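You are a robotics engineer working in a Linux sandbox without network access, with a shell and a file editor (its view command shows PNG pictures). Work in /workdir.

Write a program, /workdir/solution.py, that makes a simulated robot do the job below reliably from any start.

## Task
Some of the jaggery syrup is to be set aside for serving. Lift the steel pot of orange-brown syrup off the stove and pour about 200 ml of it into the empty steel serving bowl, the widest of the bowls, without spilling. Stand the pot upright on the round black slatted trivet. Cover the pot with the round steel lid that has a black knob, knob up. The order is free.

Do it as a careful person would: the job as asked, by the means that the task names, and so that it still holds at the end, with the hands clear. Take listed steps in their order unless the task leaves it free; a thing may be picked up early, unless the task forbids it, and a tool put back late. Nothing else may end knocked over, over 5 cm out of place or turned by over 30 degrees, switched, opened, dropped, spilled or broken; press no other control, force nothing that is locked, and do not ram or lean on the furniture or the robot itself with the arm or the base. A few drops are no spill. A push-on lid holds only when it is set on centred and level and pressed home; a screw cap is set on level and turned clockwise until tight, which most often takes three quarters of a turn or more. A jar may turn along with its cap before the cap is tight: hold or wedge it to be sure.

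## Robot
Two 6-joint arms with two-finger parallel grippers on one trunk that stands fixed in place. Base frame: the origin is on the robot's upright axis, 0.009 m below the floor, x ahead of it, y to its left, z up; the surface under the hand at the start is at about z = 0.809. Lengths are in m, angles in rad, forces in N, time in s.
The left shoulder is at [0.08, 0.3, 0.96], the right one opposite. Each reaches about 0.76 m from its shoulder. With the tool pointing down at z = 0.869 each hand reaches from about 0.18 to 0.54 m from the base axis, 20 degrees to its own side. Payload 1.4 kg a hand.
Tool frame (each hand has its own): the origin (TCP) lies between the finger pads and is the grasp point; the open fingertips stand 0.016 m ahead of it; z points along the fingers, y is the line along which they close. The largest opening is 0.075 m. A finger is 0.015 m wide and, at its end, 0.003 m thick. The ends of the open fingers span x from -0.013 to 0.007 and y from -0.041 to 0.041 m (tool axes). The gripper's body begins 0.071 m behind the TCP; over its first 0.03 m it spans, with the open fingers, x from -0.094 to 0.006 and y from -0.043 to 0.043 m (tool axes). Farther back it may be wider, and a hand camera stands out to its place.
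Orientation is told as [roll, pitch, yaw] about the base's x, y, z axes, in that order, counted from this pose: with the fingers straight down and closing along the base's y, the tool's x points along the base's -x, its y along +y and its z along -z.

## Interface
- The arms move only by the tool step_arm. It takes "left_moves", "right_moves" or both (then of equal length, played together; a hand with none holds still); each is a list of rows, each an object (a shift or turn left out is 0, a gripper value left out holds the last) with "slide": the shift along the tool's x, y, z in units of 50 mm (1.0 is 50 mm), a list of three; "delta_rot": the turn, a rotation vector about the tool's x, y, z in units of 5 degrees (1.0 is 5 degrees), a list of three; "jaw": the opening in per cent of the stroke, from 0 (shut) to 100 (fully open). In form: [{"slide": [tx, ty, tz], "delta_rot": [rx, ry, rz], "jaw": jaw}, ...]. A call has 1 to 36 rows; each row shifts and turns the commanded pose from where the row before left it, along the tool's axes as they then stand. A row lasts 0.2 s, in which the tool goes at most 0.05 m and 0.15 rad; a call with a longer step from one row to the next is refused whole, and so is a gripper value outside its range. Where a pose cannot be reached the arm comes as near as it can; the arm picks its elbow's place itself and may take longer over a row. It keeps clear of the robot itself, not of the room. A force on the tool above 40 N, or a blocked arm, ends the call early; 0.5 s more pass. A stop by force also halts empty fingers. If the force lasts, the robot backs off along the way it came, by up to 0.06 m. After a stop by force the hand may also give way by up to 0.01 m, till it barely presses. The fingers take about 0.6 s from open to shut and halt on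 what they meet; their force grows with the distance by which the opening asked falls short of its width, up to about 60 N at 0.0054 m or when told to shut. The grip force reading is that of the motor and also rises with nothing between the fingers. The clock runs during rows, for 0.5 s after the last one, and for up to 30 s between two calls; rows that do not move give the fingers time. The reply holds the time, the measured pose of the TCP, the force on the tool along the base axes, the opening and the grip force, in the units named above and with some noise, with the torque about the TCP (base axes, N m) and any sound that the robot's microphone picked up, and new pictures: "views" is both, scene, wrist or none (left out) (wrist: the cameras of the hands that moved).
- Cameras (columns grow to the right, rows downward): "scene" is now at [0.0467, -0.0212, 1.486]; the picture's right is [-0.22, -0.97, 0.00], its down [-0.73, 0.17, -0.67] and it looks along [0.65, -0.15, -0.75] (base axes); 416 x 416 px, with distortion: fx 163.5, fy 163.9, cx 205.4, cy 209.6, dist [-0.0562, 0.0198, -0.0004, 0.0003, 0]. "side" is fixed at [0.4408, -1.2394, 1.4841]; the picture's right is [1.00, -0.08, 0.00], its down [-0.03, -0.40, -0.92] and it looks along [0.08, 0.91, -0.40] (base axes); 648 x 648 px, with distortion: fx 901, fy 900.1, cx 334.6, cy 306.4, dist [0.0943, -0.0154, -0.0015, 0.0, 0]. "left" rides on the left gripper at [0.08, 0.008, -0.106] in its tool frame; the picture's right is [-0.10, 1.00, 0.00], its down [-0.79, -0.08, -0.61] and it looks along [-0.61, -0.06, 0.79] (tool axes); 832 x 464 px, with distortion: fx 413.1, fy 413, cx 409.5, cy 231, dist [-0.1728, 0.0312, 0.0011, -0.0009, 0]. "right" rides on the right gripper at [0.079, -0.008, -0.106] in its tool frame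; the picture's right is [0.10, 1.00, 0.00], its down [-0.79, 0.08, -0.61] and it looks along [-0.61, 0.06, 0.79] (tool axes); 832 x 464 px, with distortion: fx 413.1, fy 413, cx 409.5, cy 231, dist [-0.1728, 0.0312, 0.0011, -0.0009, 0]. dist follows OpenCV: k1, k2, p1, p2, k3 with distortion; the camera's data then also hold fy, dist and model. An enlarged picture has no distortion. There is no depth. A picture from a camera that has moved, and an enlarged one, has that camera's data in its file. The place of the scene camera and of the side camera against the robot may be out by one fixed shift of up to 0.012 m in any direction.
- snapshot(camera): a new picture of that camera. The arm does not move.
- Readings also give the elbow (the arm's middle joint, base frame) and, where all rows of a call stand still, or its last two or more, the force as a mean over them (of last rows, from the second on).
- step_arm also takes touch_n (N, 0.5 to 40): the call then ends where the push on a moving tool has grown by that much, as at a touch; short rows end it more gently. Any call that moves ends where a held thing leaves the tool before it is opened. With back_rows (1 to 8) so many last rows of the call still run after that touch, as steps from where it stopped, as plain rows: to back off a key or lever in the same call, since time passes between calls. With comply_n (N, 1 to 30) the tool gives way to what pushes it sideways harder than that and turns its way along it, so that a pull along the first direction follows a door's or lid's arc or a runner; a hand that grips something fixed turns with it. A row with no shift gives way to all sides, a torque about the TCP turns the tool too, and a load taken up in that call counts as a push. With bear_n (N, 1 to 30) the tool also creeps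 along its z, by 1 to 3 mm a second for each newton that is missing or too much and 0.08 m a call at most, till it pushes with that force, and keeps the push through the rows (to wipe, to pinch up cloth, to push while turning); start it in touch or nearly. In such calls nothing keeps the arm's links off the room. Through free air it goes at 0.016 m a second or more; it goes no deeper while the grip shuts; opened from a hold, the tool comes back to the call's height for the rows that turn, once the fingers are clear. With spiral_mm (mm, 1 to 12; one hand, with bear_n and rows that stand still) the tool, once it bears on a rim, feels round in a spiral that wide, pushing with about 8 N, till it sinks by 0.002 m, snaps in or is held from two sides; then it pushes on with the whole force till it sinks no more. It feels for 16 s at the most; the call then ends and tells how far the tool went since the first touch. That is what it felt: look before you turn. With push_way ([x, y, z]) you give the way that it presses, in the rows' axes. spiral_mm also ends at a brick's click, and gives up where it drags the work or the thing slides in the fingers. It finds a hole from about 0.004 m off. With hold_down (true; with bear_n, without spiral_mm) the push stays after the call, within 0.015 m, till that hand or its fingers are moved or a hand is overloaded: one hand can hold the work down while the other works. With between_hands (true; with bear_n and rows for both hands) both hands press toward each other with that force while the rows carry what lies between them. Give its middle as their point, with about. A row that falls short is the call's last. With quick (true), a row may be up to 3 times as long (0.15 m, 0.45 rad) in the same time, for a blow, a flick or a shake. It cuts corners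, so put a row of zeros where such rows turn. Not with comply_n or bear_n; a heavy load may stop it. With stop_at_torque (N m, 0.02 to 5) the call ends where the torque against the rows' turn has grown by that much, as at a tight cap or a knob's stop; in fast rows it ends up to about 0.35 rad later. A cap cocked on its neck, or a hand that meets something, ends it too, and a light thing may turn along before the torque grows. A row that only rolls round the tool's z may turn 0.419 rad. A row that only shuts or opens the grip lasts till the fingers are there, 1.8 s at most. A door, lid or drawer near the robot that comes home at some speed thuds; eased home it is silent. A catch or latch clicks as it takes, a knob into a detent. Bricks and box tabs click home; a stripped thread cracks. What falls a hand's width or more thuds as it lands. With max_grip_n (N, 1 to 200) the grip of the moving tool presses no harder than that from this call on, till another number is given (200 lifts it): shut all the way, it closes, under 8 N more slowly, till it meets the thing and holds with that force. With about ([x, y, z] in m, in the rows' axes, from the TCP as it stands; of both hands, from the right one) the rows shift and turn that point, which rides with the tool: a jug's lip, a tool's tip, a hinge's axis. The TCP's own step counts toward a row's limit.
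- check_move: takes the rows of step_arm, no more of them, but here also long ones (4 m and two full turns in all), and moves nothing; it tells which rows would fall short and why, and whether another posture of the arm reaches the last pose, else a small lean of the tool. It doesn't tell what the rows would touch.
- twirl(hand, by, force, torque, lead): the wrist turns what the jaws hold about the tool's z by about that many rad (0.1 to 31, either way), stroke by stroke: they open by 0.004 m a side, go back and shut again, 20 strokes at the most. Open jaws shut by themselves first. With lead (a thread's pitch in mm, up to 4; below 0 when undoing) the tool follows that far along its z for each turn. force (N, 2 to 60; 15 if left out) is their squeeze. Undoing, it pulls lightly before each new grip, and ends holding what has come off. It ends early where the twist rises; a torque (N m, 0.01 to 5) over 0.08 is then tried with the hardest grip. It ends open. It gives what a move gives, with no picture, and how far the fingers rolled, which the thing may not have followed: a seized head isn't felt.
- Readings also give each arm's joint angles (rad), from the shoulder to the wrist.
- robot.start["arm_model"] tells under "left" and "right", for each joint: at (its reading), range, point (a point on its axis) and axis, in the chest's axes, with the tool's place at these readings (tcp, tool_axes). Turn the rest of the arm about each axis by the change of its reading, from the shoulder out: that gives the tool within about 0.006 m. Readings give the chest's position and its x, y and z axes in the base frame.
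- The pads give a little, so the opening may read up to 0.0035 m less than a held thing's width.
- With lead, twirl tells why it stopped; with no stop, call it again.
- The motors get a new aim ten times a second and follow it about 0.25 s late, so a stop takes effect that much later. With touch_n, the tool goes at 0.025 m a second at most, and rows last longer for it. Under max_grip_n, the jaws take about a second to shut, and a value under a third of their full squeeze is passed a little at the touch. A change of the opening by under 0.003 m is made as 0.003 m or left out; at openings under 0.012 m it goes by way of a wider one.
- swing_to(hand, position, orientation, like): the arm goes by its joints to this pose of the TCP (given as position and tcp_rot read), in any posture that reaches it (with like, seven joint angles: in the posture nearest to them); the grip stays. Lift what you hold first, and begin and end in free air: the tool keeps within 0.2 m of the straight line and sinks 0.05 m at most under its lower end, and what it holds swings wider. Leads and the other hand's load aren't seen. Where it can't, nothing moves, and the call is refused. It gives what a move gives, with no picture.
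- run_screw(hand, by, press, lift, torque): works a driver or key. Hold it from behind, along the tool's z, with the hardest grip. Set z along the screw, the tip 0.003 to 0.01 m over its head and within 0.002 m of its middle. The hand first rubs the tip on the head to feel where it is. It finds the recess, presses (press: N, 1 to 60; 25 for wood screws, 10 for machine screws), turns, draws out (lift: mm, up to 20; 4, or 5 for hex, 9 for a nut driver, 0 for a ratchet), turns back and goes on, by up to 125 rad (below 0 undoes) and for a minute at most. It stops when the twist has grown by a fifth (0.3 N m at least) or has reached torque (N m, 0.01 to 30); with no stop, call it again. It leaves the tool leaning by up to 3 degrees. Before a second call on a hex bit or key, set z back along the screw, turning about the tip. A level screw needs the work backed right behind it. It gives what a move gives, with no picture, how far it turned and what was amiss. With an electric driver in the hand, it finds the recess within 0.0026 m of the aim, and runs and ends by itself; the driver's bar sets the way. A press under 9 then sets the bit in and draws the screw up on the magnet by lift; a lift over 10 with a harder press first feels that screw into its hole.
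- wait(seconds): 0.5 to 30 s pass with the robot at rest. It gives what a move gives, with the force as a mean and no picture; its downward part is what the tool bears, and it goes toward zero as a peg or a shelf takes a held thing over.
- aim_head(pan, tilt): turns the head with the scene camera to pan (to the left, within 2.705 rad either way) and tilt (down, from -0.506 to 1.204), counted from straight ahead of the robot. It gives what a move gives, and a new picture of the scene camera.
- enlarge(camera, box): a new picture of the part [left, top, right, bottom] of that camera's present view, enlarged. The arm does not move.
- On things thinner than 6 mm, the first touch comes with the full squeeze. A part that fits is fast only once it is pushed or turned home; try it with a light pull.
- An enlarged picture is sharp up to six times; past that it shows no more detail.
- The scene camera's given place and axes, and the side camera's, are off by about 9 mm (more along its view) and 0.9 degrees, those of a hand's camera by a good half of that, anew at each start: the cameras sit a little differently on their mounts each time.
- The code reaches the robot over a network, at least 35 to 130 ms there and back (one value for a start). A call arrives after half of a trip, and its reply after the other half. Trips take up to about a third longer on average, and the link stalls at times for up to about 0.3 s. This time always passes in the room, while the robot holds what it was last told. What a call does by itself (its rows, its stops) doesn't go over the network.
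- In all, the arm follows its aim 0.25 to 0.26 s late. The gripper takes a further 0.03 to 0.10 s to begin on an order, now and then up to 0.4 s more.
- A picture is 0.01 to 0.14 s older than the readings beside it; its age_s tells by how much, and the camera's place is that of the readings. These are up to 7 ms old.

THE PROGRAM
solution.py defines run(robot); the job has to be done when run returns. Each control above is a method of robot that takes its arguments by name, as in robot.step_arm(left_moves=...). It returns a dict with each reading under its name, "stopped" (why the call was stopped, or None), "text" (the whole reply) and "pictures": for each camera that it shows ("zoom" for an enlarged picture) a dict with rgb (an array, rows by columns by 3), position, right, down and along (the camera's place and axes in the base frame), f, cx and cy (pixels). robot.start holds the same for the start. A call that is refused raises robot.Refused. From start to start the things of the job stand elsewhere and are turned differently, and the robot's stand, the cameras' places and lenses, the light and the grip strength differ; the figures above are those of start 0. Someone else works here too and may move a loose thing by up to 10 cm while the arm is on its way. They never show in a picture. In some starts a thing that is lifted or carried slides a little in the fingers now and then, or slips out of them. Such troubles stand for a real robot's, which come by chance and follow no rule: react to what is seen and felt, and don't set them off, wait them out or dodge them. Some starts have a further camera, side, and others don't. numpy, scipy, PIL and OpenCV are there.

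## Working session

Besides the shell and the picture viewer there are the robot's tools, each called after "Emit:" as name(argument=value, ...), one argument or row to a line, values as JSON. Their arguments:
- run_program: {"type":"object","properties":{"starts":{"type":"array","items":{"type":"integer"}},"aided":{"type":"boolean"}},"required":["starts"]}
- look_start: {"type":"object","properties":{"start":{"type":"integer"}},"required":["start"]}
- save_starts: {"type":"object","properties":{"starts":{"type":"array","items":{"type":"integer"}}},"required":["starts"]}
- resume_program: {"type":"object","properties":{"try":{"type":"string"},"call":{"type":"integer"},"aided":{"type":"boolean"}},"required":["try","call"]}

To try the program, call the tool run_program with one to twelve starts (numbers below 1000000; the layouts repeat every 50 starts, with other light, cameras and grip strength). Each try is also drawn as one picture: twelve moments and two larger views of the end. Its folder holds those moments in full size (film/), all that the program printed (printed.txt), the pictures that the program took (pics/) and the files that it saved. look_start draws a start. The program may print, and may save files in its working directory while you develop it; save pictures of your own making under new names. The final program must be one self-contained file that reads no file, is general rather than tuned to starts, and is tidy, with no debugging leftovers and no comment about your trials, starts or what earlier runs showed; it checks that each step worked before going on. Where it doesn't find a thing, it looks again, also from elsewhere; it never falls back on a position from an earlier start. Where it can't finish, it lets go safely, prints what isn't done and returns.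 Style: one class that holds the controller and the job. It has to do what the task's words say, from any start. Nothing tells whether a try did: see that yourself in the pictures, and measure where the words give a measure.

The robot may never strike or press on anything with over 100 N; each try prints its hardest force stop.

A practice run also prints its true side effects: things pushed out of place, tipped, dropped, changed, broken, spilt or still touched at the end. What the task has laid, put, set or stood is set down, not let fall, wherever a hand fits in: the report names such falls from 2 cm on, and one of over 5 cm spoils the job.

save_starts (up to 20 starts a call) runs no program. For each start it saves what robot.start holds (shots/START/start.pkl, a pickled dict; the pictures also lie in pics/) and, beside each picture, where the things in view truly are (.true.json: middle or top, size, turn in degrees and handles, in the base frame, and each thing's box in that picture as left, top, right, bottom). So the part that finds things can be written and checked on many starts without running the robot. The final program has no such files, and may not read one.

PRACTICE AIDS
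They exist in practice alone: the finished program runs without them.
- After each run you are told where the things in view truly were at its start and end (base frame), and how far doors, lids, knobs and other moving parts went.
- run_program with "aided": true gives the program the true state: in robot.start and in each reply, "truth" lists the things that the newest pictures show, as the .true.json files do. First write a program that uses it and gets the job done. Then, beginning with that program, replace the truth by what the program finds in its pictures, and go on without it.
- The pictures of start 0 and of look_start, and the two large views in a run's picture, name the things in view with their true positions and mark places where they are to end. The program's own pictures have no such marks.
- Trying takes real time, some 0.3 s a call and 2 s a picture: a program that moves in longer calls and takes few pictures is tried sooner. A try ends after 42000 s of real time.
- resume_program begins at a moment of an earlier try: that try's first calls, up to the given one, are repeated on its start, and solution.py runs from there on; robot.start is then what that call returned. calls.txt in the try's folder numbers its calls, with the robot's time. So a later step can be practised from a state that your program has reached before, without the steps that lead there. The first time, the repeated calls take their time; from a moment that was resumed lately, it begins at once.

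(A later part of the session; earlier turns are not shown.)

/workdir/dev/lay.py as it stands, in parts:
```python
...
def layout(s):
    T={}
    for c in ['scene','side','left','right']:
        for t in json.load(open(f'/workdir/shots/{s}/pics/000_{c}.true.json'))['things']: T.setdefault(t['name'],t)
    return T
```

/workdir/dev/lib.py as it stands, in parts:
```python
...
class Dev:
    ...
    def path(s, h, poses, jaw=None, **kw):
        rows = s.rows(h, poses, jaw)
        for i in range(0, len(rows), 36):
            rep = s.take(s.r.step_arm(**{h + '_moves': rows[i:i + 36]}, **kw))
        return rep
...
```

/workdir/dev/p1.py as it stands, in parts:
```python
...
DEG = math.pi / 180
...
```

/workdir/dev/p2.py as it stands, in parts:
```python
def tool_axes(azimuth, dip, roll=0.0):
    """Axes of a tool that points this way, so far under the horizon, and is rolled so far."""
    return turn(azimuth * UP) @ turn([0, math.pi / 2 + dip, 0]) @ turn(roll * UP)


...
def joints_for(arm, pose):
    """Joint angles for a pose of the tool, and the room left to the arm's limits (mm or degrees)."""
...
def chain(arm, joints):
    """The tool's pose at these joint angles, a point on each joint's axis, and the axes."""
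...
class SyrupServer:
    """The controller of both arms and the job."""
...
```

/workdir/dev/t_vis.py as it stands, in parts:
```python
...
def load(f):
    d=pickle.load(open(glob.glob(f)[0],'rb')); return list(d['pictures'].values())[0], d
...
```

```bash
cd /workdir; sed -n 421,1000p dev/p2.py; echo ------; cat dev/hook.py; cat dev/mk.sh dev/nopour.py dev/sumr.py dev/ed.py
```

```text
        arm = self.arm
        self.raise_hand(arm, bearing(pot - arm.shoulder))
        position, rotation = pot_grasp(pot, azimuth)
        self.move(arm, (position + rotation @ [0.04, 0, -0.08] + 0.05 * UP, rotation), 0.2)
        centre, skew = self.sight(arm, "pot", pot)
        position, rotation = pot_grasp(centre, azimuth)
        self.set_jaw(arm, GRIPS["pot"].opening)
        self.settle(arm, (position - 0.035 * rotation[:, 2], skew @ rotation))
        if not self.still_there("pot"):
            raise RuntimeError("the pot is not where it was")
        self.move(arm, (position, skew @ rotation), 0.06, free=False)
        self.set_jaw(arm, 16)
        self.move(arm, (position + 0.007 * heading(azimuth), skew @ rotation), 0.04, free=False)
        self.grasp(arm, "pot", azimuth)
        self.lift(0.035 * UP - 0.02 * heading(azimuth), 0.055 * UP - 0.045 * heading(azimuth))

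    def hold_pot_clear(self):
        """Has the pot well in hand before the stove, where it hides neither bowl nor trivet."""
        if self.grip is None:
            self.take_pot()
        if self.hold_is_poor():
            self.put_back()
            raise RuntimeError("the pot slid in the fingers")
        azimuth = bearing(self.burner - self.arm.shoulder)
        self.carry_over(self.burner - 0.13 * heading(azimuth), azimuth)

    def pour(self):
        """Pours, and tops up till a clear look at the bowl shows enough."""
        for _ in range(4):
            self.hold_pot_clear()
            if not self.still_there("bowl", least=0.6):
                self.find("bowl", self.counter_height)
            bowl = self.things["bowl"]
            self.poured = syrup_in(self.close_up(bowl.centre, 0.11), bowl) or self.poured
            if self.poured > 0.92 * WANTED_ML:
                return
            azimuth = self.best_azimuth(
                lambda a: [ready_pose(bowl.centre, a)] + [pouring_pose(bowl.centre, a, t * DEG) for t in (25, 45)],
                bearing(bowl.centre - self.head_view["position"]) - 18 * DEG)
            ready = ready_pose(bowl.centre, azimuth)
            self.carry_over(ready[0], azimuth)
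            self.bring(*ready, 0.012)
            try:
                self.tip_till_full(bowl, azimuth)
            finally:
                if self.grip:
                    self.tip_back(bowl, azimuth)
        raise RuntimeError("the bowl does not fill")

    def tip_till_full(self, bowl, azimuth):
        """Tips the pot by ever smaller steps. While no level shows, the weight lost stands in for it."""
        full_weight = self.arm.model[0] + SYRUP_N_PER_ML * self.poured
        self.pour_tilt = max(self.pour_tilt, np.interp(self.arm.model[0], *SAFE_TILTS) * DEG)
        while self.poured < WANTED_ML - 5:
            if self.pour_tilt > 75 * DEG:
                raise RuntimeError("no more syrup comes")
            if self.hold_is_poor():
                raise RuntimeError("the pot slid in the fingers")
            centre, axes = pouring_pose(bowl.centre, azimuth, self.pour_tilt)
            self.move(self.arm, self.tool_for(centre, axes), 0.08)
            pic = self.close_up(0.6 * centre + 0.4 * bowl.centre, 0.18)
            if not self.still_there("bowl", pic):
                raise RuntimeError("the bowl is not where it was")
            self.track(pic)
            weighed = (full_weight - self.arm.model[0]) / SYRUP_N_PER_ML
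            self.poured = syrup_in(pic, bowl) or max(self.poured, weighed)
            self.pour_tilt += np.clip((WANTED_ML - self.poured - 10) / 70, 0.4, 2.0) * DEG

    def tip_back(self, bowl, azimuth):
        """Ends the flow, lets the lip drip off over the bowl, and rights the pot."""
        self.pour_tilt -= 2 * DEG
        self.move(self.arm, self.tool_for(*pouring_pose(bowl.centre, azimuth, 0.68 * self.pour_tilt)))
        self.readings = self.robot.wait(seconds=3)
        self.move(self.arm, self.tool_for(*ready_pose(bowl.centre, azimuth)))

    def stand_pot(self):
        """Sets the pot on the trivet, a little to the front where its flange would catch on the stove."""
        self.hold_pot_clear()
        trivet = self.find("trivet", self.counter_height).centre
        place = trivet + HEIGHT["pot"] * UP
        place[0] = np.clip(self.burner[0] - self.stove_distance, place[0] - 0.025, place[0])
        azimuth = self.best_azimuth(
            lambda a: [(place + 0.18 * UP, carrying_axes("pot", a)), (place - 0.03 * heading(a), turn(a * UP))],
            bearing(place - self.arm.shoulder) + 0.2)
        self.carry_over(place, azimuth)
        if not self.still_there("trivet", least=0.2):
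            raise RuntimeError("the trivet is not where it was")
        self.bring(place + 0.03 * UP, turn(azimuth * UP), 0.005)
        self.set_down(place)
        self.park(self.arm)
        pot = self.find("pot", trivet[2])
        if apart(pot.centre, place) > 0.015 or lean(pot.normal) > 2.5 * DEG or pot.centre[2] < place[2] - 0.009:
            self.stove_distance += 0.008
            raise RuntimeError("the pot does not stand well on the trivet")

    # The lid

    def take_lid(self, pot):
        """Takes the lid by its knob, as steeply as the arm can both here and over the pot. If it was
        shifted, it may lie under something, and is first drawn back toward its free place."""
        lid = self.find("lid", self.counter_height, pot[2]).centre

        def merit(option):
            arm, dip = option
            poses = [lid_grasp(at + 0.04 * UP, bearing(at - arm.shoulder), dip) for at in (lid, pot)]
            camera_room = 1000 * (apart(poses[0][0] + poses[0][1] @ HAND_CAMERA, pot) - 0.115)
            return min(*(joints_for(arm, pose)[1] for pose in poses), camera_room, 10) + 3 * (arm.hand == "left") + dip

        self.arm, dip = max(((arm, dip * DEG) for arm in self.arms for dip in range(45, 61)), key=merit)
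        arm, azimuth = self.arm, bearing(lid - self.arm.shoulder)
        self.raise_hand(arm, azimuth)
        centre, skew = lid, np.eye(3)
        for height in (0.08, 0.04):
            position, rotation = lid_grasp(centre, azimuth, dip)
            self.move(arm, (position + height * UP - 0.015 * heading(azimuth), skew @ rotation), 0.15)
            centre, skew = self.sight(arm, "lid", centre)
        position, rotation = lid_grasp(centre, azimuth, dip)
        self.set_jaw(arm, GRIPS["lid"].opening)
        self.move(arm, (position, skew @ rotation), 0.06, free=False)
        self.grasp(arm, "lid", azimuth)
        lid = self.held_pose()[0]
        out = (self.lid_place - lid) * [0.8, 0.8, 0] * (apart(lid, self.lid_place) < 0.12)
        self.lift(out + 0.012 * UP, out + max(0.045, pot[2] + 0.045 - lid[2]) * UP - 0.02 * heading(azimuth))

    def cover_pot(self):
        pot = self.things["pot"]
        if self.grip is None:
            self.take_lid(pot.centre)
        axes = turn(bearing(pot.centre - self.arm.shoulder) * UP)
        self.bring(pot.centre + 0.045 * UP + [-0.03, 0.17, 0], axes, 0.015)
        if not self.still_there("pot", least=0.45):
            pot = self.find("pot", pot.centre[2] - HEIGHT["pot"])
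        self.bring(pot.centre + 0.04 * UP, axes, 0.01)
        self.bring(pot.centre + 0.017 * UP, axes, 0.0025)
        self.set_down(pot.centre + 0.001 * UP)
        self.park(self.arm)
        lid = self.find("lid", self.counter_height, pot.centre[2])
        if apart(lid.centre, pot.centre) > 0.007 or lean(lid.normal) > 2 * DEG:
            raise RuntimeError("the lid does not sit well on the pot")

    # The job

    def attempt(self, step, tries):
        """Runs a step till it works; gives the last trouble if it never does."""
        trouble = None
        for _ in range(tries):
            try:
                if trouble and self.grip is None:
                    self.park(self.arm)
                step()
                return None
            except (RuntimeError, self.robot.Refused) as error:
                trouble = str(error)
        return trouble

    def run(self):
        steps = {"find the things": self.survey, "pour the syrup": self.pour,
                 "stand the pot on the trivet": self.stand_pot, "cover the pot": self.cover_pot}
        for done, step in enumerate(steps.values()):
            trouble = self.attempt(step, 5)
            if trouble:
                self.attempt(self.put_back, 2)
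                print(f"Not done, as {trouble}: {', '.join(list(steps)[done:])}.")
                return
        print(f"Done: about {self.poured:.0f} ml are in the bowl, and the covered pot stands on the trivet.")


def run(robot):
    SyrupServer(robot).run()
------


# ---- development hook
import pickle, traceback
np.set_printoptions(precision=4, suppress=True, linewidth=220)
_G = SimpleNamespace(truth={}, fresh=set(), n=0, calls=0, srv=None)
_NAMES = {'pot': 'steel pot', 'bowl': 'steel serving bowl', 'trivet': 'trivet', 'lid': 'steel pot lid'}
def _true(name):
    t = _G.truth.get(_NAMES[name])
    return f" TRUE {t['centre']} tilt {t.get('tilt')} yaw {t.get('yaw')} {t.get('foot_top_z')}" if t and _NAMES[name] in _G.fresh else ''
class _Proxy:
    def __init__(s, r): s.r = r; s.start = r.start; s.Refused = r.Refused
    def __getattr__(s, k):
        def f(**a):
            _G.calls += 1
            rep = getattr(s.r, k)(**a)
            if rep.get('pictures'):
                _G.fresh = set()
                for t in rep.get('truth') or []: _G.truth[t['name']] = t; _G.fresh.add(t['name'])
            snd = [l for l in rep.get('text', '').split('\n') if 'sound' in l or 'heard' in l or 'short' in l or 'slid' in l]
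            if rep.get('stopped') or snd: print('   !!', _G.calls, k, rep.get('stopped'), snd)
            return rep
        return f
_fit = fit_rim
def fit_rim(pic, name, centre, *a, **k):
    r = _fit(pic, name, centre, *a, **k)
    print(f'  #{_G.calls} fit {name} {r.centre} d {np.round((r.centre - centre) * 1000)} n {np.round(np.degrees(np.arcsin(r.normal[:2])), 1)} lean {lean(r.normal) / DEG:.1f} seen {r.seen:.2f}' + _true(name))
    pickle.dump(dict(pic=pic, name=name, centre=centre, a=a, k=k, r=r, truth={n: _G.truth[n] for n in _G.fresh}), open(f'f{_G.calls:03d}_{name}.pkl', 'wb'))
    return r
_syr = syrup_in
def syrup_in(pic, bowl):
    v = _syr(pic, bowl); print(f'  #{_G.calls} SYRUP', v and round(v), 'tilt', round(_G.srv.pour_tilt / DEG, 1), 't', _G.srv.readings['time_s'], 'W', round(_G.srv.arm.model[0], 2)); return v
_off = camera_offset
def camera_offset(pic, pose):
    v = _off(pic, pose); print('  cam offset', v); return v
_move = SyrupServer.move
def _mv(self, arm, pose, *a, **k):
    try: _move(self, arm, pose, *a, **k)
    finally:
        p, R = self.pose(arm); q, room = joints_for(arm, pose); L = self.readings
        print(f"    #{_G.calls} mv {arm.hand[0]} t{L['time_s']} to {np.round(pose[0], 3)} room {room:.0f} err {np.round((p - pose[0]) * 1000)} dq {np.round((joints_for(arm, (p, R))[0] - q) / DEG, 1)} s {np.round(arm.sliding).astype(int)} W {arm.model[0]:.1f} F {L[arm.hand + '_ft_force']} gap {self.gap(arm)}")
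SyrupServer.move = _mv
def _probe(self, tag):
    arm = self.arm; p, R = self.pose(arm); c, A = self.held_pose()
    pic = self.hand_view(arm); r = _fit(pic, 'pot', c - self.grip.shift, A[:, 2], .03, .02, .1)
    pickle.dump(dict(pic=pic, name='pot', r=r), open(f'w{_G.calls:03d}_{tag}.pkl', 'wb'))
    print('PROBE', tag, np.round((r.centre - p) @ R * 1000), 'n', np.round(r.normal @ R, 2), f'seen {r.seen:.2f} gap', self.gap(arm), 'force', self.readings[arm.hand + '_grip_force'], _true('pot'))
_lift = SyrupServer.lift
def _lf(self, *a):
    if self.grip.name == 'pot': _probe(self, 'grasp')
    _lift(self, *a)
SyrupServer.lift = _lf
_track = SyrupServer.track
def _tr(self, pic=None):
    ok = _track(self, pic)
    if self.grip.name == 'pot' and pic is None: _probe(self, 'track')
    return ok
SyrupServer.track = _tr
def _wrap(n):
    f = getattr(SyrupServer, n)
    def g(self, *a, **k):
        print('>>', n, '#', _G.calls, [x for x in a if isinstance(x, (str, float))])
        try: return f(self, *a, **k)
        except Exception as e: print('XX', n, repr(e)); raise
    setattr(SyrupServer, n, g)
for _n in ('survey', 'take_pot', 'grasp', 'lift', 'pour', 'stand_pot', 'set_down', 'withdraw', 'cover_pot', 'park', 'carry_over', 'put_back', 'tip_back', 'take_lid'):
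    if hasattr(SyrupServer, _n): _wrap(_n)
def run(robot):
    import sys
    out = sys.stdout; sys.stdout = open('log.txt', 'w')
    try:
        _G.srv = SyrupServer(_Proxy(robot)); _G.srv.run()
        for a in _G.srv.arms: print('model', a.hand, np.round(a.model, 2))
    except Exception: print(traceback.format_exc())
    sys.stdout.close(); sys.stdout = out
    import re
    T = re.sub(r'(?<=\S) +', ' ', re.sub(r'\.(?=[ \]])', '', open('log.txt').read())).replace('[ ', '[').replace(' ]', ']'); open('log.txt', 'w').write(T); L = T.split('\n')
    print('\n'.join([l for l in L if l[:2] in ('XX', 'Do', 'No', 'Tr') or '!!' in l or 'Error' in l][-8:]))
cd /workdir/dev; if [ "$1" = final ]; then cat p1.py p2.py > ../solution.py; else cat p1.py p2.py hook.py $1 > ../solution.py; fi; python3 -m py_compile ../solution.py

def _nop(self, bowl, azimuth): self.poured = 200.0; self.pour_tilt = 5 * DEG
SyrupServer.tip_till_full = _nop
import sys,re,glob
for d in sys.argv[1:]:
    L=open(d+'/log.txt').read().split('\n'); print('==',d.split('/')[-1],'|',[l[:22] for l in L if l[:4] in('Done','Not ')])
    ph=''; seen={}; sy=[]; pr=[]; bad=[]
    for l in L:
        if l.startswith('>> ') and l.split()[1] in('survey','take_pot','pour','stand_pot','cover_pot','lift'): ph=l.split()[1][:5]
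        m=re.search(r'fit (\w+).*seen ([\d.]+)',l)
        if m: seen.setdefault(ph+':'+m[1],[]).append(float(m[2]))
        m=re.search(r'SYRUP (\w+) tilt ([\d.]+).*W ([\d.]+)',l)
        if m and m[2]!='0.0': sy.append(f'{float(m[2]):.0f}:{m[1][:3]}')
        if l.startswith('XX') or '!!' in l or 'offset None' in l: bad.append(l[:90])
        m=re.search(r'PROBE \w+ \[(\S+) (\S+) (\S+)\].*gap 0.00(\d+)',l)
        if m: pr.append(f'{m[1]},{m[3]}/{m[4]}')
    print('   syrup',' '.join(sy)); print('   probe',' '.join(pr))
    print('   seen',' '.join(f'{k}={min(v):.2f}' for k,v in seen.items() if min(v)<.7))
    if bad: print('   BAD',len(bad),bad[0])
P1, P2 = '/workdir/dev/p1.py', '/workdir/dev/p2.py'
def sub(f, a, b):
    s = open(f).read(); assert s.count(a) == 1, (s.count(a), a); open(f, 'w').write(s.replace(a, b))
def swap(f, start, end, b):
    s = open(f).read(); assert s.count(start) == 1, (s.count(start), start); i = s.index(start); j = s.index(end, i + 1); open(f, 'w').write(s[:i] + b + s[j:])
```

```bash
cd /workdir; cat dev/plan2.py dev/lay.py; ls runs | tail -20; ls shots | head -40 | tr '\n' ' '
```

```text
import sys, pickle; sys.path.insert(0, '/workdir/dev')
exec(open('/workdir/dev/p1.py').read() + open('/workdir/dev/p2.py').read())
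from lay import layout
np.set_printoptions(precision=2, suppress=True)
for s in range(30):
    st = pickle.load(open(f'/workdir/shots/{s}/start.pkl', 'rb')); S = SyrupServer(SimpleNamespace(start=st)); arm = S.arm
    T = layout(s); pot = np.array(T['steel pot']['centre']) + [0, 0, .037]; b = np.array(T['steel serving bowl']['centre']) + [0, 0, .0275]; t = np.array(T['trivet']['centre']) + [0, 0, .0075]
    S.grip = SimpleNamespace(name='pot', tool=tool_axes(0, 10 * DEG, math.pi / 2), shift=np.zeros(3))
    R = lambda *p: joints_for(arm, S.tool_for(*p))[1]
    view = bearing(b - [0.047, -.02, 0]); line = f'{s} b{b[:2]}'
    for POUR_ANGLE in (115 * DEG, 107 * DEG):
        a1 = S.best_azimuth(lambda a: [pouring_pose(b, a, k * DEG) for k in (25, 45)] + [(pouring_pose(b, a, 25 * DEG)[0] + .03 * UP, carrying_axes('pot', a))], view - 20 * DEG)
        c = pouring_pose(b, a1, 25 * DEG)[0]
        line += f" | {(a1-view)/DEG:.0f} {[round(R(*pouring_pose(b, a1, k * DEG))) for k in (25, 40)]} {R(c + .03 * UP, carrying_axes('pot', a1)):.0f} {R(np.r_[c[:2], pot[2]+.06], carrying_axes('pot', a1)):.0f}"
    pl = t + .074 * UP
    def way(a):
        w = way_between(arm, S.tool_for(pl + .19 * UP, carrying_axes('pot', a)), S.tool_for(pl + .03 * UP, turn(a * UP)), .15)
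        return [round(joints_for(arm, p)[1]) for p in w[::2]] + [round(R(pl, turn(a * UP))), round(R(pl - .07 * heading(a) + .012 * UP, turn(a * UP)))]
    a2 = S.best_azimuth(lambda a: [(pl + .19 * UP, carrying_axes('pot', a)), (pl + .11 * UP, turn(a * UP) @ turn([0, -7 * DEG, 0])), (pl, turn(a * UP)), (pl - .05 * heading(a) + .01 * UP, turn(a * UP))], bearing(pl - arm.shoulder))
    print(line, f"| set {(a2-bearing(pl-arm.shoulder))/DEG:.0f}", way(a2))
import json, numpy as np
def layout(s):
    T={}
    for c in ['scene','side','left','right']:
        for t in json.load(open(f'/workdir/shots/{s}/pics/000_{c}.true.json'))['things']: T.setdefault(t['name'],t)
    return T
012_start14
012_start7
012_start8
012_start9
013_start9
014_start9
015_start9
016_start9
017_start10
018_start9
019_start9
020_start13
020_start17
020_start2
020_start20
020_start23
020_start7
020_start8
020_start9
021_start20
0 1 10 11 12 13 14 15 16 17 18 19 2 20 21 22 23 24 25 26 27 28 29 3 4 5 6 7 8 9 
```

```bash
cd /workdir; grep -n ">> stand_pot" runs/020_start20/log.txt | head; awk '/>> stand_pot/{f=1} f' runs/020_start20/log.txt | grep -v PROBE | head -48 | cut -c1-210
```

```text
123:>> stand_pot # 97 []
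152:>> stand_pot # 122 []
179:>> stand_pot # 142 []
192:>> stand_pot # 151 []
222:>> stand_pot # 173 []
>> stand_pot # 97 []
>> carry_over # 97 [-0.4818330560339035]
    #98 mv l t126.9 to [0.464 0.098 1.064] room -5 err [-0 -2 -11] dq [0.2 -0.1 0.3 2.3 -0.1 0] s [-1 1 -1 -1 -1 -1] W 3.9 F [-2.8, 0.2, -3.7] gap 0.0025
  #99 fit pot [0.5409 0.0455 1.0471] d [-0 -0 0] n [-10.2 5.2] lean 11.5 seen 0.92 TRUE [0.562, 0.043, 1.015] tilt 12 yaw -91.0 [0.954, 1.075]
  #102 fit trivet [0.4281 -0.2761 0.7162] d [42 -34 -87] n [0.2 -0.1] lean 0.2 seen 0.92 TRUE [0.311, -0.012, 0.798] tilt 0 yaw -19.0 [0.791, 0.806]
  #103 fit trivet [0.2978 -0.0158 0.8013] d [2 -2 -2] n [0.8 0.1] lean 0.8 seen 0.99 TRUE [0.311, -0.012, 0.798] tilt 0 yaw -19.0 [0.791, 0.806]
>> carry_over # 103 [np.float64(-0.4886921905584123)]
    #104 mv l t133.9 to [0.222 0.035 1.064] room -20 err [-2 -22 -33] dq [0 0.3 -0.5 18.3 -2 -0.2] s [1 1 1 -1 1 -1] W 3.2 F [2.0, 2.8, -1.5] gap 0.0025
    #105 mv l t136.1 to [0.222 0.035 1.064] room -20 err [-2 -16 -31] dq [0.1 -0.6 0.3 17.2 -1.3 -0.1] s [1 0 1 -1 1 0] W 2.8 F [1.7, 2.1, -5.5] gap 0.0025
    #106 mv l t138.3 to [0.222 0.035 1.064] room -20 err [-1 -17 -34] dq [-0.1 0.3 0.1 17.3 -1.3 0.1] s [0 1 -1 -1 1 0] W 2.8 F [0.9, 2.8, -4.0] gap 0.0025
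  #107 fit pot [0.2954 -0.0438 1.0238] d [-0 -5 9] n [-16.7 -12] lean 20.8 seen 0.94 TRUE [0.319, -0.032, 0.993] tilt 21 yaw -93.0 [0.912, 1.073]
  #109 fit trivet [0.2965 -0.0154 0.8013] d [-1 0 -0] n [0.8 0.1] lean 0.8 seen 0.32 TRUE [0.311, -0.012, 0.798] tilt 0 yaw -19.0 [0.791, 0.806]
    #110 mv l t142.7 to [0.219 0.04 0.924] room -4 err [-1 -2 -3] dq [0.1 0 -0.1 1.4 -0.8 0.3] s [1 1 1 1 1 1] W 4.1 F [0.8, 1.3, 0.1] gap 0.0025
  #111 fit pot [0.2988 -0.0119 0.9072] d [2 7 7] n [-0.2 -1.3] lean 1.4 seen 0.94 TRUE [0.313, -0.007, 0.872] tilt 2 yaw -91.0 [0.832, 0.913]
>> set_down # 112 []
   !! 113 step_arm None ["left hand out of reach, approached as far as the arm can: row 13 (row 13: the arm would meet the robot's body; short by 0.003 m and 0.017 rad)"]
    #113 mv l t146.5 to [0.217 0.034 0.89] room -16 err [-0 7 8] dq [0.4 -5.6 0 8.6 3.2 2.7] s [1 1 -1 -1 1 1] W 4.1 F [-8.1, 10.2, 30.6] gap 0.0025
    #114 mv l t152.9 to [0.217 0.034 0.884] room -18 err [0 7 13] dq [0.4 -7.9 0.2 10.9 3.4 4.1] s [-1 1 -1 -1 -1 -1] W 0.0 F [-6.2, 6.3, 23.1] gap 0.0025
>> withdraw # 114 ['pot']
    #117 mv l t158.3 to [0.172 0.067 0.911] room -8 err [-3 -4 26] dq [0.5 -3.6 -0.2 -8.8 3 -4] s [1 -1 -1 1 1 1] W 0.0 F [2.6, -0.8, -2.5] gap 0.0375
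>> park # 117 []
   !! 118 step_arm None ["left hand out of reach, approached as far as the arm can: row 3 (row 3: the arm would meet the robot's body; short by 0.003 m and 0.0 rad)"]
    #118 mv l t159.5 to [0.141 0.075 1] room -15 err [19 -4 -40] dq [-5.1 -4.3 27.5 -101.5 -1.7 -77.5] s [1 1 -1 1 0 1] W 0.0 F [1.8, -0.8, -3.3] gap 0.0375
  #121 fit pot [0.2856 0.0064 0.8778] d [2 -4 3] n [0.2 -0] lean 0.2 seen 0.99 TRUE [0.299, 0.01, 0.843] tilt 0 yaw -85.0 [0.806, 0.88]
XX stand_pot RuntimeError('the pot does not stand well on the trivet')
>> park # 121 []
>> stand_pot # 122 []
>> take_pot # 122 []
  #124 fit pot [0.2856 0.0064 0.8778] d [2 -4 1] n [0.2 0] lean 0.2 seen 1.00 TRUE [0.299, 0.01, 0.843] tilt 0 yaw -85.0 [0.806, 0.88]
    #126 mv l t176.4 to [0.352 -0.081 1.15] room 56 err [-7 2 -25] dq [-0.4 1.6 -0.3 4.4 -1.8 3.6] s [1 1 -1 -1 0 1] W 0.0 F [1.0, 0.2, 0.3] gap 0.0745
   !! 127 step_arm None ["left hand out of reach, approached as far as the arm can: row 15 (row 15: the arm would meet the robot's body; short by 0.006 m and 0.052 rad)"]
    #127 mv l t180.0 to [0.132 0.086 0.941] room -4 err [33 -37 3] dq [-15.8 -20.3 0.1 -33.6 -17.7 -44.2] s [1 1 -1 1 1 1] W 0.0 F [1.6, -0.4, 1.0] gap 0.0745
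  #128 fit pot [0.278 -0.0061 0.8872] d [-8 -12 9] n [1.7 6.6] lean 6.8 seen 0.81 TRUE [0.299, 0.01, 0.843] tilt 0 yaw -85.0 [0.806, 0.88]
   !! 130 step_arm None ["left hand out of reach, approached as far as the arm can: row 6 (row 6: the arm would meet the robot's body; short by 0.009 m and 0.07 rad)"]
    #130 mv l t183.4 to [0.16 0.03 0.89] room -8 err [3 -5 21] dq [-6.6 -17.3 -3.3 10 -23 -0.1] s [1 1 0 -1 1 1] W 0.0 F [0.0, -0.7, 1.2] gap 0.0375
   !! 131 step_arm None ["left hand out of reach, approached as far as the arm can: row 4 (row 4: the arm would meet the robot's body; short by 0.004 m and 0.017 rad)"]
    #131 mv l t184.8 to [0.16 0.03 0.89] room -8 err [3 -11 24] dq [-6.8 -16.5 -5.1 11.2 -23.1 0.3] s [1 1 -1 0 1 1] W 0.0 F [0.0, -1.6, 1.0] gap 0.0375
   !! 132 step_arm None ["left hand out of reach, approached as far as the arm can: row 5 (row 5: the arm would meet the robot's body; short by 0.009 m and 0.035 rad)"]
    #132 mv l t186.4 to [0.16 0.03 0.89] room -8 err [6 5 20] dq [-6.3 -18.8 -0.3 8.6 -22.7 -5.3] s [1 1 0 -1 1 1] W 0.0 F [-1.8, -1.8, -0.7] gap 0.0375
  #133 fit pot [0.2856 0.0065 0.8778] d [0 0 0] n [0.2 0] lean 0.2 seen 0.96 TRUE [0.299, 0.01, 0.843] tilt 0 yaw -85.0 [0.806, 0.88]
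   !! 134 step_arm None ["left hand out of reach, approached as far as the arm can: row 12 (row 12: the arm would meet the robot's body; short by 0.007 m and 0.0 rad)"]
    #134 mv l t189.7 to [0.193 0.022 0.884] room -5 err [-28 33 2] dq [1.3 -16.2 -6.3 50.3 -20.8 27.8] s [-1 1 1 -1 1 -1] W 0.0 F [0.8, -0.2, 2.6] gap 0.0375
    #136 mv l t198.1 to [0.2 0.02 0.884] room -4 err [-35 38 -2] dq [2.5 -15.7 -7.6 57.7 -20.5 33.9] s [-1 1 1 -1 1 -1] W 0.0 F [0.5, -0.3, 1.9] gap 0.0115
>> grasp # 136 ['pot', -0.24434609527920614]
>> withdraw # 137 ['pot']
   !! 140 step_arm None ['left hand out of reach, approached as far as the arm can: row 5 (row 5: joint 4 at its end (1 is at the shoulder); short by 0.005 m and 0.07 rad)']
    #140 mv l t204.1 to [0.26 0.039 1.039] room 17 err [-20 1 -94] dq [0.4 30 -15 20.4 -4.2 3.6] s [1 -1 -1 1 1 1] W 0.0 F [-0.8, 3.6, -0.4] gap 0.0381
XX grasp RuntimeError('the fingers missed the pot')
```

```bash
cd /workdir; cat > /tmp/l.py <<'E'
import sys; sys.path.insert(0,'/workdir/dev')
from lay import layout
import numpy as np
rows=[]
for s in range(30):
    T=layout(s); rows.append((T['trivet']['centre'][0], s, T))
for x,s,T in sorted(rows,key=lambda r:r[0]):
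    print(s,'triv',T['trivet']['centre'],'pot',T['steel pot']['centre'][:2],'bowl',T['steel serving bowl']['centre'][:2],'lid',T['steel pot lid']['centre'][:2])
T=layout(20)
for k,v in T.items(): print(k,v.get('centre'),v.get('size'))
E
python3 /tmp/l.py; ls runs/020_start20/film runs/020_start20 | head -40
```

```text
20 triv [0.311, -0.012, 0.798] pot [0.671, -0.012] bowl [0.378, -0.229] lid [0.382, 0.208]
23 triv [0.342, 0.07, 0.801] pot [0.747, 0.076] bowl [0.466, -0.202] lid [0.355, 0.36]
17 triv [0.362, 0.001, 0.818] pot [0.735, -0.042] bowl [0.369, -0.249] lid [0.359, 0.26]
15 triv [0.372, -0.116, 0.802] pot [0.72, -0.097] bowl [0.502, -0.311] lid [0.325, 0.123]
21 triv [0.373, -0.08, 0.799] pot [0.758, -0.03] bowl [0.518, -0.374] lid [0.383, 0.141]
3 triv [0.403, -0.019, 0.801] pot [0.763, 0.018] bowl [0.417, -0.213] lid [0.368, 0.26]
4 triv [0.409, 0.047, 0.798] pot [0.768, -0.028] bowl [0.417, -0.25] lid [0.439, 0.32]
13 triv [0.414, 0.075, 0.812] pot [0.73, 0.09] bowl [0.388, -0.201] lid [0.381, 0.359]
9 triv [0.421, 0.014, 0.81] pot [0.769, -0.045] bowl [0.44, -0.184] lid [0.436, 0.307]
12 triv [0.431, 0.074, 0.817] pot [0.761, 0.055] bowl [0.443, -0.142] lid [0.393, 0.29]
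24 triv [0.445, -0.11, 0.813] pot [0.739, -0.077] bowl [0.419, -0.322] lid [0.347, 0.172]
10 triv [0.447, 0.0, 0.811] pot [0.772, -0.013] bowl [0.446, -0.25] lid [0.452, 0.32]
11 triv [0.448, -0.096, 0.814] pot [0.795, -0.116] bowl [0.412, -0.305] lid [0.478, 0.149]
29 triv [0.45, -0.088, 0.809] pot [0.75, -0.021] bowl [0.411, -0.301] lid [0.384, 0.308]
6 triv [0.458, -0.063, 0.804] pot [0.744, -0.043] bowl [0.408, -0.234] lid [0.351, 0.178]
8 triv [0.459, -0.092, 0.812] pot [0.748, -0.098] bowl [0.418, -0.386] lid [0.389, 0.189]
22 triv [0.461, -0.092, 0.801] pot [0.79, -0.084] bowl [0.523, -0.307] lid [0.411, 0.168]
25 triv [0.472, 0.043, 0.811] pot [0.731, 0.031] bowl [0.466, -0.166] lid [0.344, 0.266]
16 triv [0.476, 0.015, 0.815] pot [0.746, 0.003] bowl [0.473, -0.189] lid [0.364, 0.238]
26 triv [0.483, -0.004, 0.817] pot [0.776, -0.011] bowl [0.506, -0.2] lid [0.481, 0.201]
18 triv [0.484, 0.007, 0.804] pot [0.795, 0.093] bowl [0.457, -0.193] lid [0.412, 0.346]
7 triv [0.491, 0.004, 0.8] pot [0.749, 0.021] bowl [0.506, -0.223] lid [0.348, 0.174]
27 triv [0.496, 0.037, 0.816] pot [0.729, 0.007] bowl [0.427, -0.271] lid [0.387, 0.322]
14 triv [0.51, -0.063, 0.814] pot [0.769, -0.058] bowl [0.553, -0.29] lid [0.372, 0.173]
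1 triv [0.512, -0.059, 0.813] pot [0.759, -0.069] bowl [0.397, -0.246] lid [0.403, 0.19]
0 triv [0.515, -0.116, 0.816] pot [0.76, -0.116] bowl [0.498, -0.359] lid [0.359, 0.172]
5 triv [0.524, -0.025, 0.806] pot [0.749, -0.043] bowl [0.499, -0.342] lid [0.344, 0.211]
2 triv [0.545, 0.074, 0.812] pot [0.781, 0.081] bowl [0.441, -0.152] lid [0.48, 0.284]
28 triv [0.546, -0.086, 0.81] pot [0.776, -0.058] bowl [0.489, -0.343] lid [0.354, 0.184]
19 triv [0.556, 0.024, 0.81] pot [0.785, 0.07] bowl [0.575, -0.284] lid [0.398, 0.272]
steel pot [0.671, -0.012, 0.973] [0.18, 0.18, 0.074]
steel serving bowl [0.378, -0.229, 0.818] [0.128, 0.128, 0.055]
trivet [0.311, -0.012, 0.798] [0.153, 0.153, 0.015]
steel pot lid [0.382, 0.208, 0.804] [0.184, 0.179, 0.027]
rear burner knob [0.521, -0.237, 0.846] None
wire strainer [0.515, 0.35, 0.815] [0.278, 0.106, 0.049]
right burner knob [0.521, -0.402, 0.846] None
pot tongs [0.616, 0.255, 0.796] [0.245, 0.037, 0.015]
tongs arm [0.635, 0.243, 0.798] None
left burner knob [0.522, -0.072, 0.846] None
pan support [0.671, -0.462, 0.915] [0.172, 0.172, 0.041]
burner head [0.671, -0.462, 0.908] [0.066, 0.066, 0.021]
small steel bowl [0.717, 0.373, 0.81] [0.088, 0.088, 0.038]
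pressure cooker [0.647, -0.521, 0.994] [0.423, 0.238, 0.116]
runs/020_start20:
calls.txt
f006_bowl.pkl
f008_lid.pkl
f010_trivet.pkl
f012_pot.pkl
f014_pot.pkl
f019_pot.pkl
f023_pot.pkl
f028_pot.pkl
f033_pot.pkl
f037_pot.pkl
f042_pot.pkl
f047_pot.pkl
f052_pot.pkl
f054_bowl.pkl
f058_pot.pkl
f061_pot.pkl
f064_bowl.pkl
f064_pot.pkl
f066_bowl.pkl
f066_pot.pkl
f068_bowl.pkl
f068_pot.pkl
f070_bowl.pkl
f070_pot.pkl
f072_bowl.pkl
f072_pot.pkl
f074_bowl.pkl
f074_pot.pkl
f076_bowl.pkl
f076_pot.pkl
f078_bowl.pkl
f078_pot.pkl
f080_bowl.pkl
f080_pot.pkl
f082_bowl.pkl
f082_pot.pkl
f084_bowl.pkl
f084_pot.pkl
```

```bash
cd /workdir; ls runs/020_start20/film runs/020_start20/*.png runs/021_start20 2>/dev/null| head -40; cat runs/021_start20/printed.txt | cut -c1-200 | head -60
```

```text
runs/020_start20/film.png

runs/020_start20/film:
00_0s.png
01_12s.png
02_25s.png
03_51s.png
04_69s.png
05_95s.png
06_115s.png
07_146s.png
08_166s.png
09_208s.png
10_240s.png
11_293s.png

runs/021_start20:
body.pkl
calls.txt
film
film.png
log.txt
pics
printed.txt
solution.py
```

View /workdir/runs/020_start20/film/07_146s.png

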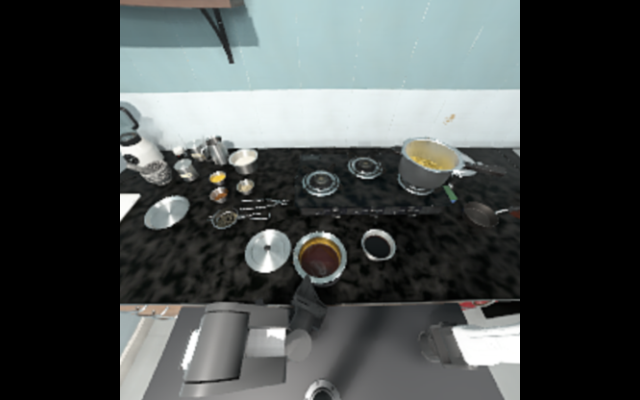

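```bash
cd /workdir; tail -40 runs/021_start20/solution.py | cut -c1-220; python3 -c "
import pickle
d=pickle.load(open('runs/021_start20/body.pkl','rb')); print(type(d), len(d)); print(d[:3])"
```

```text
    ok = _track(self, pic)
    if self.grip.name == 'pot' and pic is None: _probe(self, 'track')
    return ok
SyrupServer.track = _tr
def _wrap(n):
    f = getattr(SyrupServer, n)
    def g(self, *a, **k):
        print('>>', n, '#', _G.calls, [x for x in a if isinstance(x, (str, float))])
        try: return f(self, *a, **k)
        except Exception as e: print('XX', n, repr(e)); raise
    setattr(SyrupServer, n, g)
for _n in ('survey', 'take_pot', 'grasp', 'lift', 'pour', 'stand_pot', 'set_down', 'withdraw', 'cover_pot', 'park', 'carry_over', 'put_back', 'tip_back', 'take_lid'):
    if hasattr(SyrupServer, _n): _wrap(_n)
def run(robot):
    import sys
    out = sys.stdout; sys.stdout = open('log.txt', 'w')
    try:
        _G.srv = SyrupServer(_Proxy(robot)); _G.srv.run()
        for a in _G.srv.arms: print('model', a.hand, np.round(a.model, 2))
    except Exception: print(traceback.format_exc())
    sys.stdout.close(); sys.stdout = out
    import re
    T = re.sub(r'(?<=\S) +', ' ', re.sub(r'\.(?=[ \]])', '', open('log.txt').read())).replace('[ ', '[').replace(' ]', ']'); open('log.txt', 'w').write(T); L = T.split('\n')
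    print('\n'.join([l for l in L if l[:2] in ('XX', 'Do', 'No', 'Tr') or '!!' in l or 'Error' in l][-8:]))

def _exp(self):
    import re
    arm = self.arm; self.park(self.arms[1])
    self.move(arm, (np.array([.42, .2, 1.1]), tool_axes(-.4, .6)), .2)
    out = []
    for az in (-100, -85, -70, -40, -20, 0):
        self.move(arm, (np.array([.36, -.02 if az < -50 else .03, 1.08]), tool_axes(az * DEG, .3, math.pi / 2)), .2)
        for x in (.24, .28, .32, .36, .40, .44):
            for dip in (6, 16):
                rot = tool_axes(az * DEG, dip * DEG, math.pi / 2); top = np.array([x, -.04, .99]); a = arm.aim
                rows = [{"slide": ((top - a[0]) @ a[1] / .05).tolist(), "delta_rot": (turn_of(a[1].T @ rot) / (5 * DEG)).tolist()}] + [{"slide": (-.005 * UP @ rot / .05).tolist()}] * 34
                t = self.robot.r.check_move(left_moves=rows)['text']
                out.append((az, x, dip, t))
    pickle.dump(out, open('body.pkl', 'wb'))
SyrupServer.run = _exp
<class 'list'> 72
[(-100, 0.24, 6, "left hand would fall short: row 17, 18, 19, 20, 21, 22, 23, 24, 25, 26, 27, 28, 29, 30, 31, 32, 33, 34, 35 (row 17: the arm would meet the robot's body; short by 0.006 m and 0.0 rad; no clear posture reaches the last pose from here; it does with the tool turned by [0.0, 0.035, -0.262] rad about the base axes)"), (-100, 0.24, 16, "left hand would fall short: row 19, 20, 21, 22, 23, 24, 25, 26, 27, 28, 29, 30, 31, 32, 33, 34, 35 (row 19: the arm would meet the robot's body; short by 0.004 m and 0.0 rad; no clear posture reaches the last pose from here)"), (-100, 0.28, 6, 'left hand would fall short: row 25, 26, 27, 28, 29, 30, 31, 32, 33, 34, 35 (row 25: joint 4 at its end (1 is at the shoulder); short by 0.007 m and 0.017 rad; no clear posture reaches the last pose from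 here; it does with the tool turned by [0.0, 0.035, -0.262] rad about the base axes)')]
```

```bash
cd /workdir; cat > dev/bodymap.py <<'E'
import sys, pickle, re; sys.path.insert(0, '/workdir/dev')
exec(open('/workdir/dev/p1.py').read() + open('/workdir/dev/p2.py').read())
np.set_printoptions(precision=3, suppress=True, linewidth=200)
st = pickle.load(open(f'/workdir/shots/20/start.pkl', 'rb')); S = SyrupServer(SimpleNamespace(start=st)); arm = S.arm
print(arm.shoulder, arm.low/DEG, arm.high/DEG)
for az, x, dip, t in pickle.load(open('/workdir/runs/021_start20/body.pkl', 'rb')):
    if x > .33: continue
    m = re.search(r'\(row (\d+): ([^;]*)', t)
    z = .99 - .005 * (int(m[1]) - 1) if m else .82
    pose = np.array([x, -.04, z]), tool_axes(az * DEG, dip * DEG, math.pi / 2)
    q, room = joints_for(arm, pose); pts = chain(arm, q)[1]
    print(az, x, dip, f'z {z:.3f}', (m[2][:18] if m else '-').ljust(18), 'pitch', pts[3], 'wrist', pts[4], 'corner', pose[0] + pose[1] @ [0, .043, -.08], f'room {room:.0f}', np.round(q / DEG))
E
python3 dev/bodymap.py
```

```text
[0.06 0.3  0.96] [-148.  -88.    2.  -88.    2. -118.] [173. 118. 175.  88. 178. 118.]
-100 0.24 6 z 0.910 the arm would meet pitch [0.175 0.183 0.941] wrist [0.226 0.131 0.927] corner [0.253 0.034 0.961] room -12 [ 46.  28. 161. -89.  36. -98.]
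-100 0.24 16 z 0.900 the arm would meet pitch [0.179 0.174 0.978] wrist [0.225 0.125 0.946] corner [0.251 0.024 0.963] room 3 [  47.   15.  159.  -58.   40. -110.]
-100 0.28 6 z 0.870 joint 4 at its end pitch [0.21  0.177 0.903] wrist [0.266 0.131 0.887] corner [0.293 0.034 0.921] room -15 [  39.   42.  152.  -93.   30. -100.]
-100 0.28 16 z 0.820 -                  pitch [0.216 0.167 0.902] wrist [0.265 0.125 0.866] corner [0.291 0.024 0.883] room -2 [  40.   43.  150.  -73.   34. -115.]
-100 0.32 6 z 0.820 joint 4 at its end pitch [0.247 0.171 0.856] wrist [0.306 0.131 0.837] corner [0.333 0.034 0.871] room -13 [  35.   56.  141.  -92.   25. -103.]
-100 0.32 16 z 0.820 -                  pitch [0.255 0.161 0.907] wrist [0.305 0.125 0.866] corner [0.331 0.024 0.883] room -7 [  36.   42.  142.  -61.   30. -120.]
-85 0.24 6 z 0.925 joint 4 at its end pitch [0.141 0.182 0.951] wrist [0.182 0.121 0.942] corner [0.233 0.035 0.976] room -19 [ 56.  23. 166. -92.  61. -93.]
-85 0.24 16 z 0.900 the arm would meet pitch [0.144 0.174 0.969] wrist [0.183 0.116 0.946] corner [0.234 0.025 0.963] room 1 [ 56.  16. 164. -72.  63. -99.]
-85 0.28 6 z 0.910 joint 4 at its end pitch [0.173 0.176 0.937] wrist [0.222 0.121 0.927] corner [0.273 0.035 0.961] room -18 [ 48.  30. 160. -92.  53. -95.]
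-85 0.28 16 z 0.825 joint 4 at its end pitch [0.176 0.168 0.896] wrist [0.223 0.116 0.871] corner [0.274 0.025 0.888] room -17 [  49.   45.  156.  -91.   55. -101.]
-85 0.32 6 z 0.890 joint 4 at its end pitch [0.207 0.17  0.918] wrist [0.262 0.121 0.907] corner [0.313 0.035 0.941] room -17 [ 42.  37. 153. -92.  47. -96.]
-85 0.32 16 z 0.820 -                  pitch [0.212 0.162 0.893] wrist [0.263 0.116 0.866] corner [0.314 0.025 0.883] room -8 [  42.   45.  149.  -83.   49. -104.]
-70 0.24 6 z 0.930 joint 4 at its end pitch [0.114 0.169 0.955] wrist [0.142 0.101 0.947] corner [0.214 0.031 0.981] room -20 [ 68.  21. 167. -92.  88. -90.]
-70 0.24 16 z 0.900 the arm would meet pitch [0.117 0.161 0.966] wrist [0.144 0.096 0.946] corner [0.218 0.021 0.963] room -3 [ 68.  17. 165. -75.  88. -91.]
-70 0.28 6 z 0.920 joint 4 at its end pitch [0.144 0.163 0.945] wrist [0.182 0.101 0.937] corner [0.254 0.031 0.971] room -20 [ 58.  26. 162. -92.  79. -91.]
-70 0.28 16 z 0.890 the arm would meet pitch [0.147 0.156 0.957] wrist [0.184 0.096 0.936] corner [0.258 0.021 0.953] room -4 [ 59.  22. 160. -76.  79. -93.]
-70 0.32 6 z 0.910 joint 4 at its end pitch [0.176 0.158 0.936] wrist [0.222 0.101 0.927] corner [0.294 0.031 0.961] room -18 [ 51.  31. 157. -91.  71. -92.]
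-70 0.32 16 z 0.825 joint 4 at its end pitch [0.18  0.151 0.892] wrist [0.224 0.096 0.871] corner [0.298 0.021 0.888] room -18 [ 51.  46. 152. -91.  72. -95.]
-40 0.24 6 z 0.910 the arm would meet pitch [0.078 0.106 0.938] wrist [0.085 0.033 0.927] corner [0.182 0.008 0.961] room -11 [ 85.  31. 154. -86. 134. -84.]
-40 0.24 16 z 0.900 the arm would meet pitch [0.082 0.098 0.973] wrist [0.089 0.029 0.946] corner [0.19  0.002 0.963] room 15 [ 84.  20. 152. -61. 132. -75.]
-40 0.28 6 z 0.905 the arm would meet pitch [0.108 0.104 0.932] wrist [0.125 0.033 0.922] corner [0.222 0.008 0.956] room -13 [ 76.  33. 152. -88. 126. -86.]
-40 0.28 16 z 0.895 the arm would meet pitch [0.112 0.097 0.966] wrist [0.129 0.029 0.941] corner [0.23  0.002 0.958] room 10 [ 76.  23. 151. -64. 124. -79.]
-40 0.32 6 z 0.885 joint 4 at its end pitch [0.138 0.101 0.911] wrist [0.165 0.033 0.902] corner [0.262 0.008 0.936] room -18 [ 69.  40. 148. -91. 118. -87.]
-40 0.32 16 z 0.835 the arm would meet pitch [0.143 0.095 0.904] wrist [0.169 0.029 0.881] corner [0.27  0.002 0.898] room -18 [ 68.  42. 146. -80. 117. -82.]
-20 0.24 6 z 0.910 the arm would meet pitch [0.067 0.047 0.948] wrist [ 0.069 -0.024  0.927] corner [ 0.169 -0.014  0.961] room 4 [ 88.  32. 140. -67. 158. -75.]
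-20 0.24 16 z 0.900 the arm would meet pitch [0.072 0.033 0.99 ] wrist [ 0.075 -0.026  0.946] corner [ 0.179 -0.018  0.963] room 9 [ 87.  24. 136. -34. 153. -56.]
-20 0.28 6 z 0.870 the arm would meet pitch [0.099 0.047 0.903] wrist [ 0.109 -0.024  0.887] corner [ 0.209 -0.014  0.921] room -18 [ 81.  44. 138. -79. 151. -79.]
-20 0.28 16 z 0.850 the arm would meet pitch [0.104 0.037 0.933] wrist [ 0.115 -0.026  0.896] corner [ 0.219 -0.018  0.913] room -3 [ 81.  37. 136. -53. 147. -64.]
-20 0.32 6 z 0.870 the arm would meet pitch [0.13  0.046 0.901] wrist [ 0.149 -0.024  0.887] corner [ 0.249 -0.014  0.921] room -20 [ 75.  45. 136. -80. 144. -82.]
-20 0.32 16 z 0.840 the arm would meet pitch [0.136 0.038 0.918] wrist [ 0.155 -0.026  0.886] corner [ 0.259 -0.018  0.903] room -11 [ 74.  41. 134. -60. 141. -69.]
0 0.24 6 z 0.905 the arm would meet pitch [ 0.073 -0.059  0.992] wrist [ 0.074 -0.084  0.922] corner [ 0.165 -0.04   0.956] room -12 [ 88.  37. 111.  12. 174. -20.]
0 0.24 16 z 0.895 the arm would meet pitch [ 0.079 -0.071  1.014] wrist [ 0.08  -0.084  0.941] corner [ 0.175 -0.04   0.958] room -2 [ 87.  36. 107.  27. 164. -11.]
0 0.28 6 z 0.870 the arm would meet pitch [ 0.106 -0.025  0.932] wrist [ 0.114 -0.084  0.887] corner [ 0.205 -0.04   0.921] room -8 [ 82.  44. 120. -37. 170. -54.]
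0 0.28 16 z 0.850 the arm would meet pitch [ 0.114 -0.049  0.961] wrist [ 0.12  -0.084  0.896] corner [ 0.215 -0.04   0.913] room 0 [ 81.  42. 113.  -3. 162. -30.]
0 0.32 6 z 0.865 the arm would meet pitch [ 0.138 -0.018  0.912] wrist [ 0.154 -0.084  0.882] corner [ 0.245 -0.04   0.916] room -14 [ 76.  48. 120. -53. 165. -67.]
0 0.32 16 z 0.840 the arm would meet pitch [ 0.148 -0.037  0.941] wrist [ 0.16  -0.084  0.886] corner [ 0.255 -0.04   0.903] room 1 [ 75.  44. 115. -20. 158. -43.]
```

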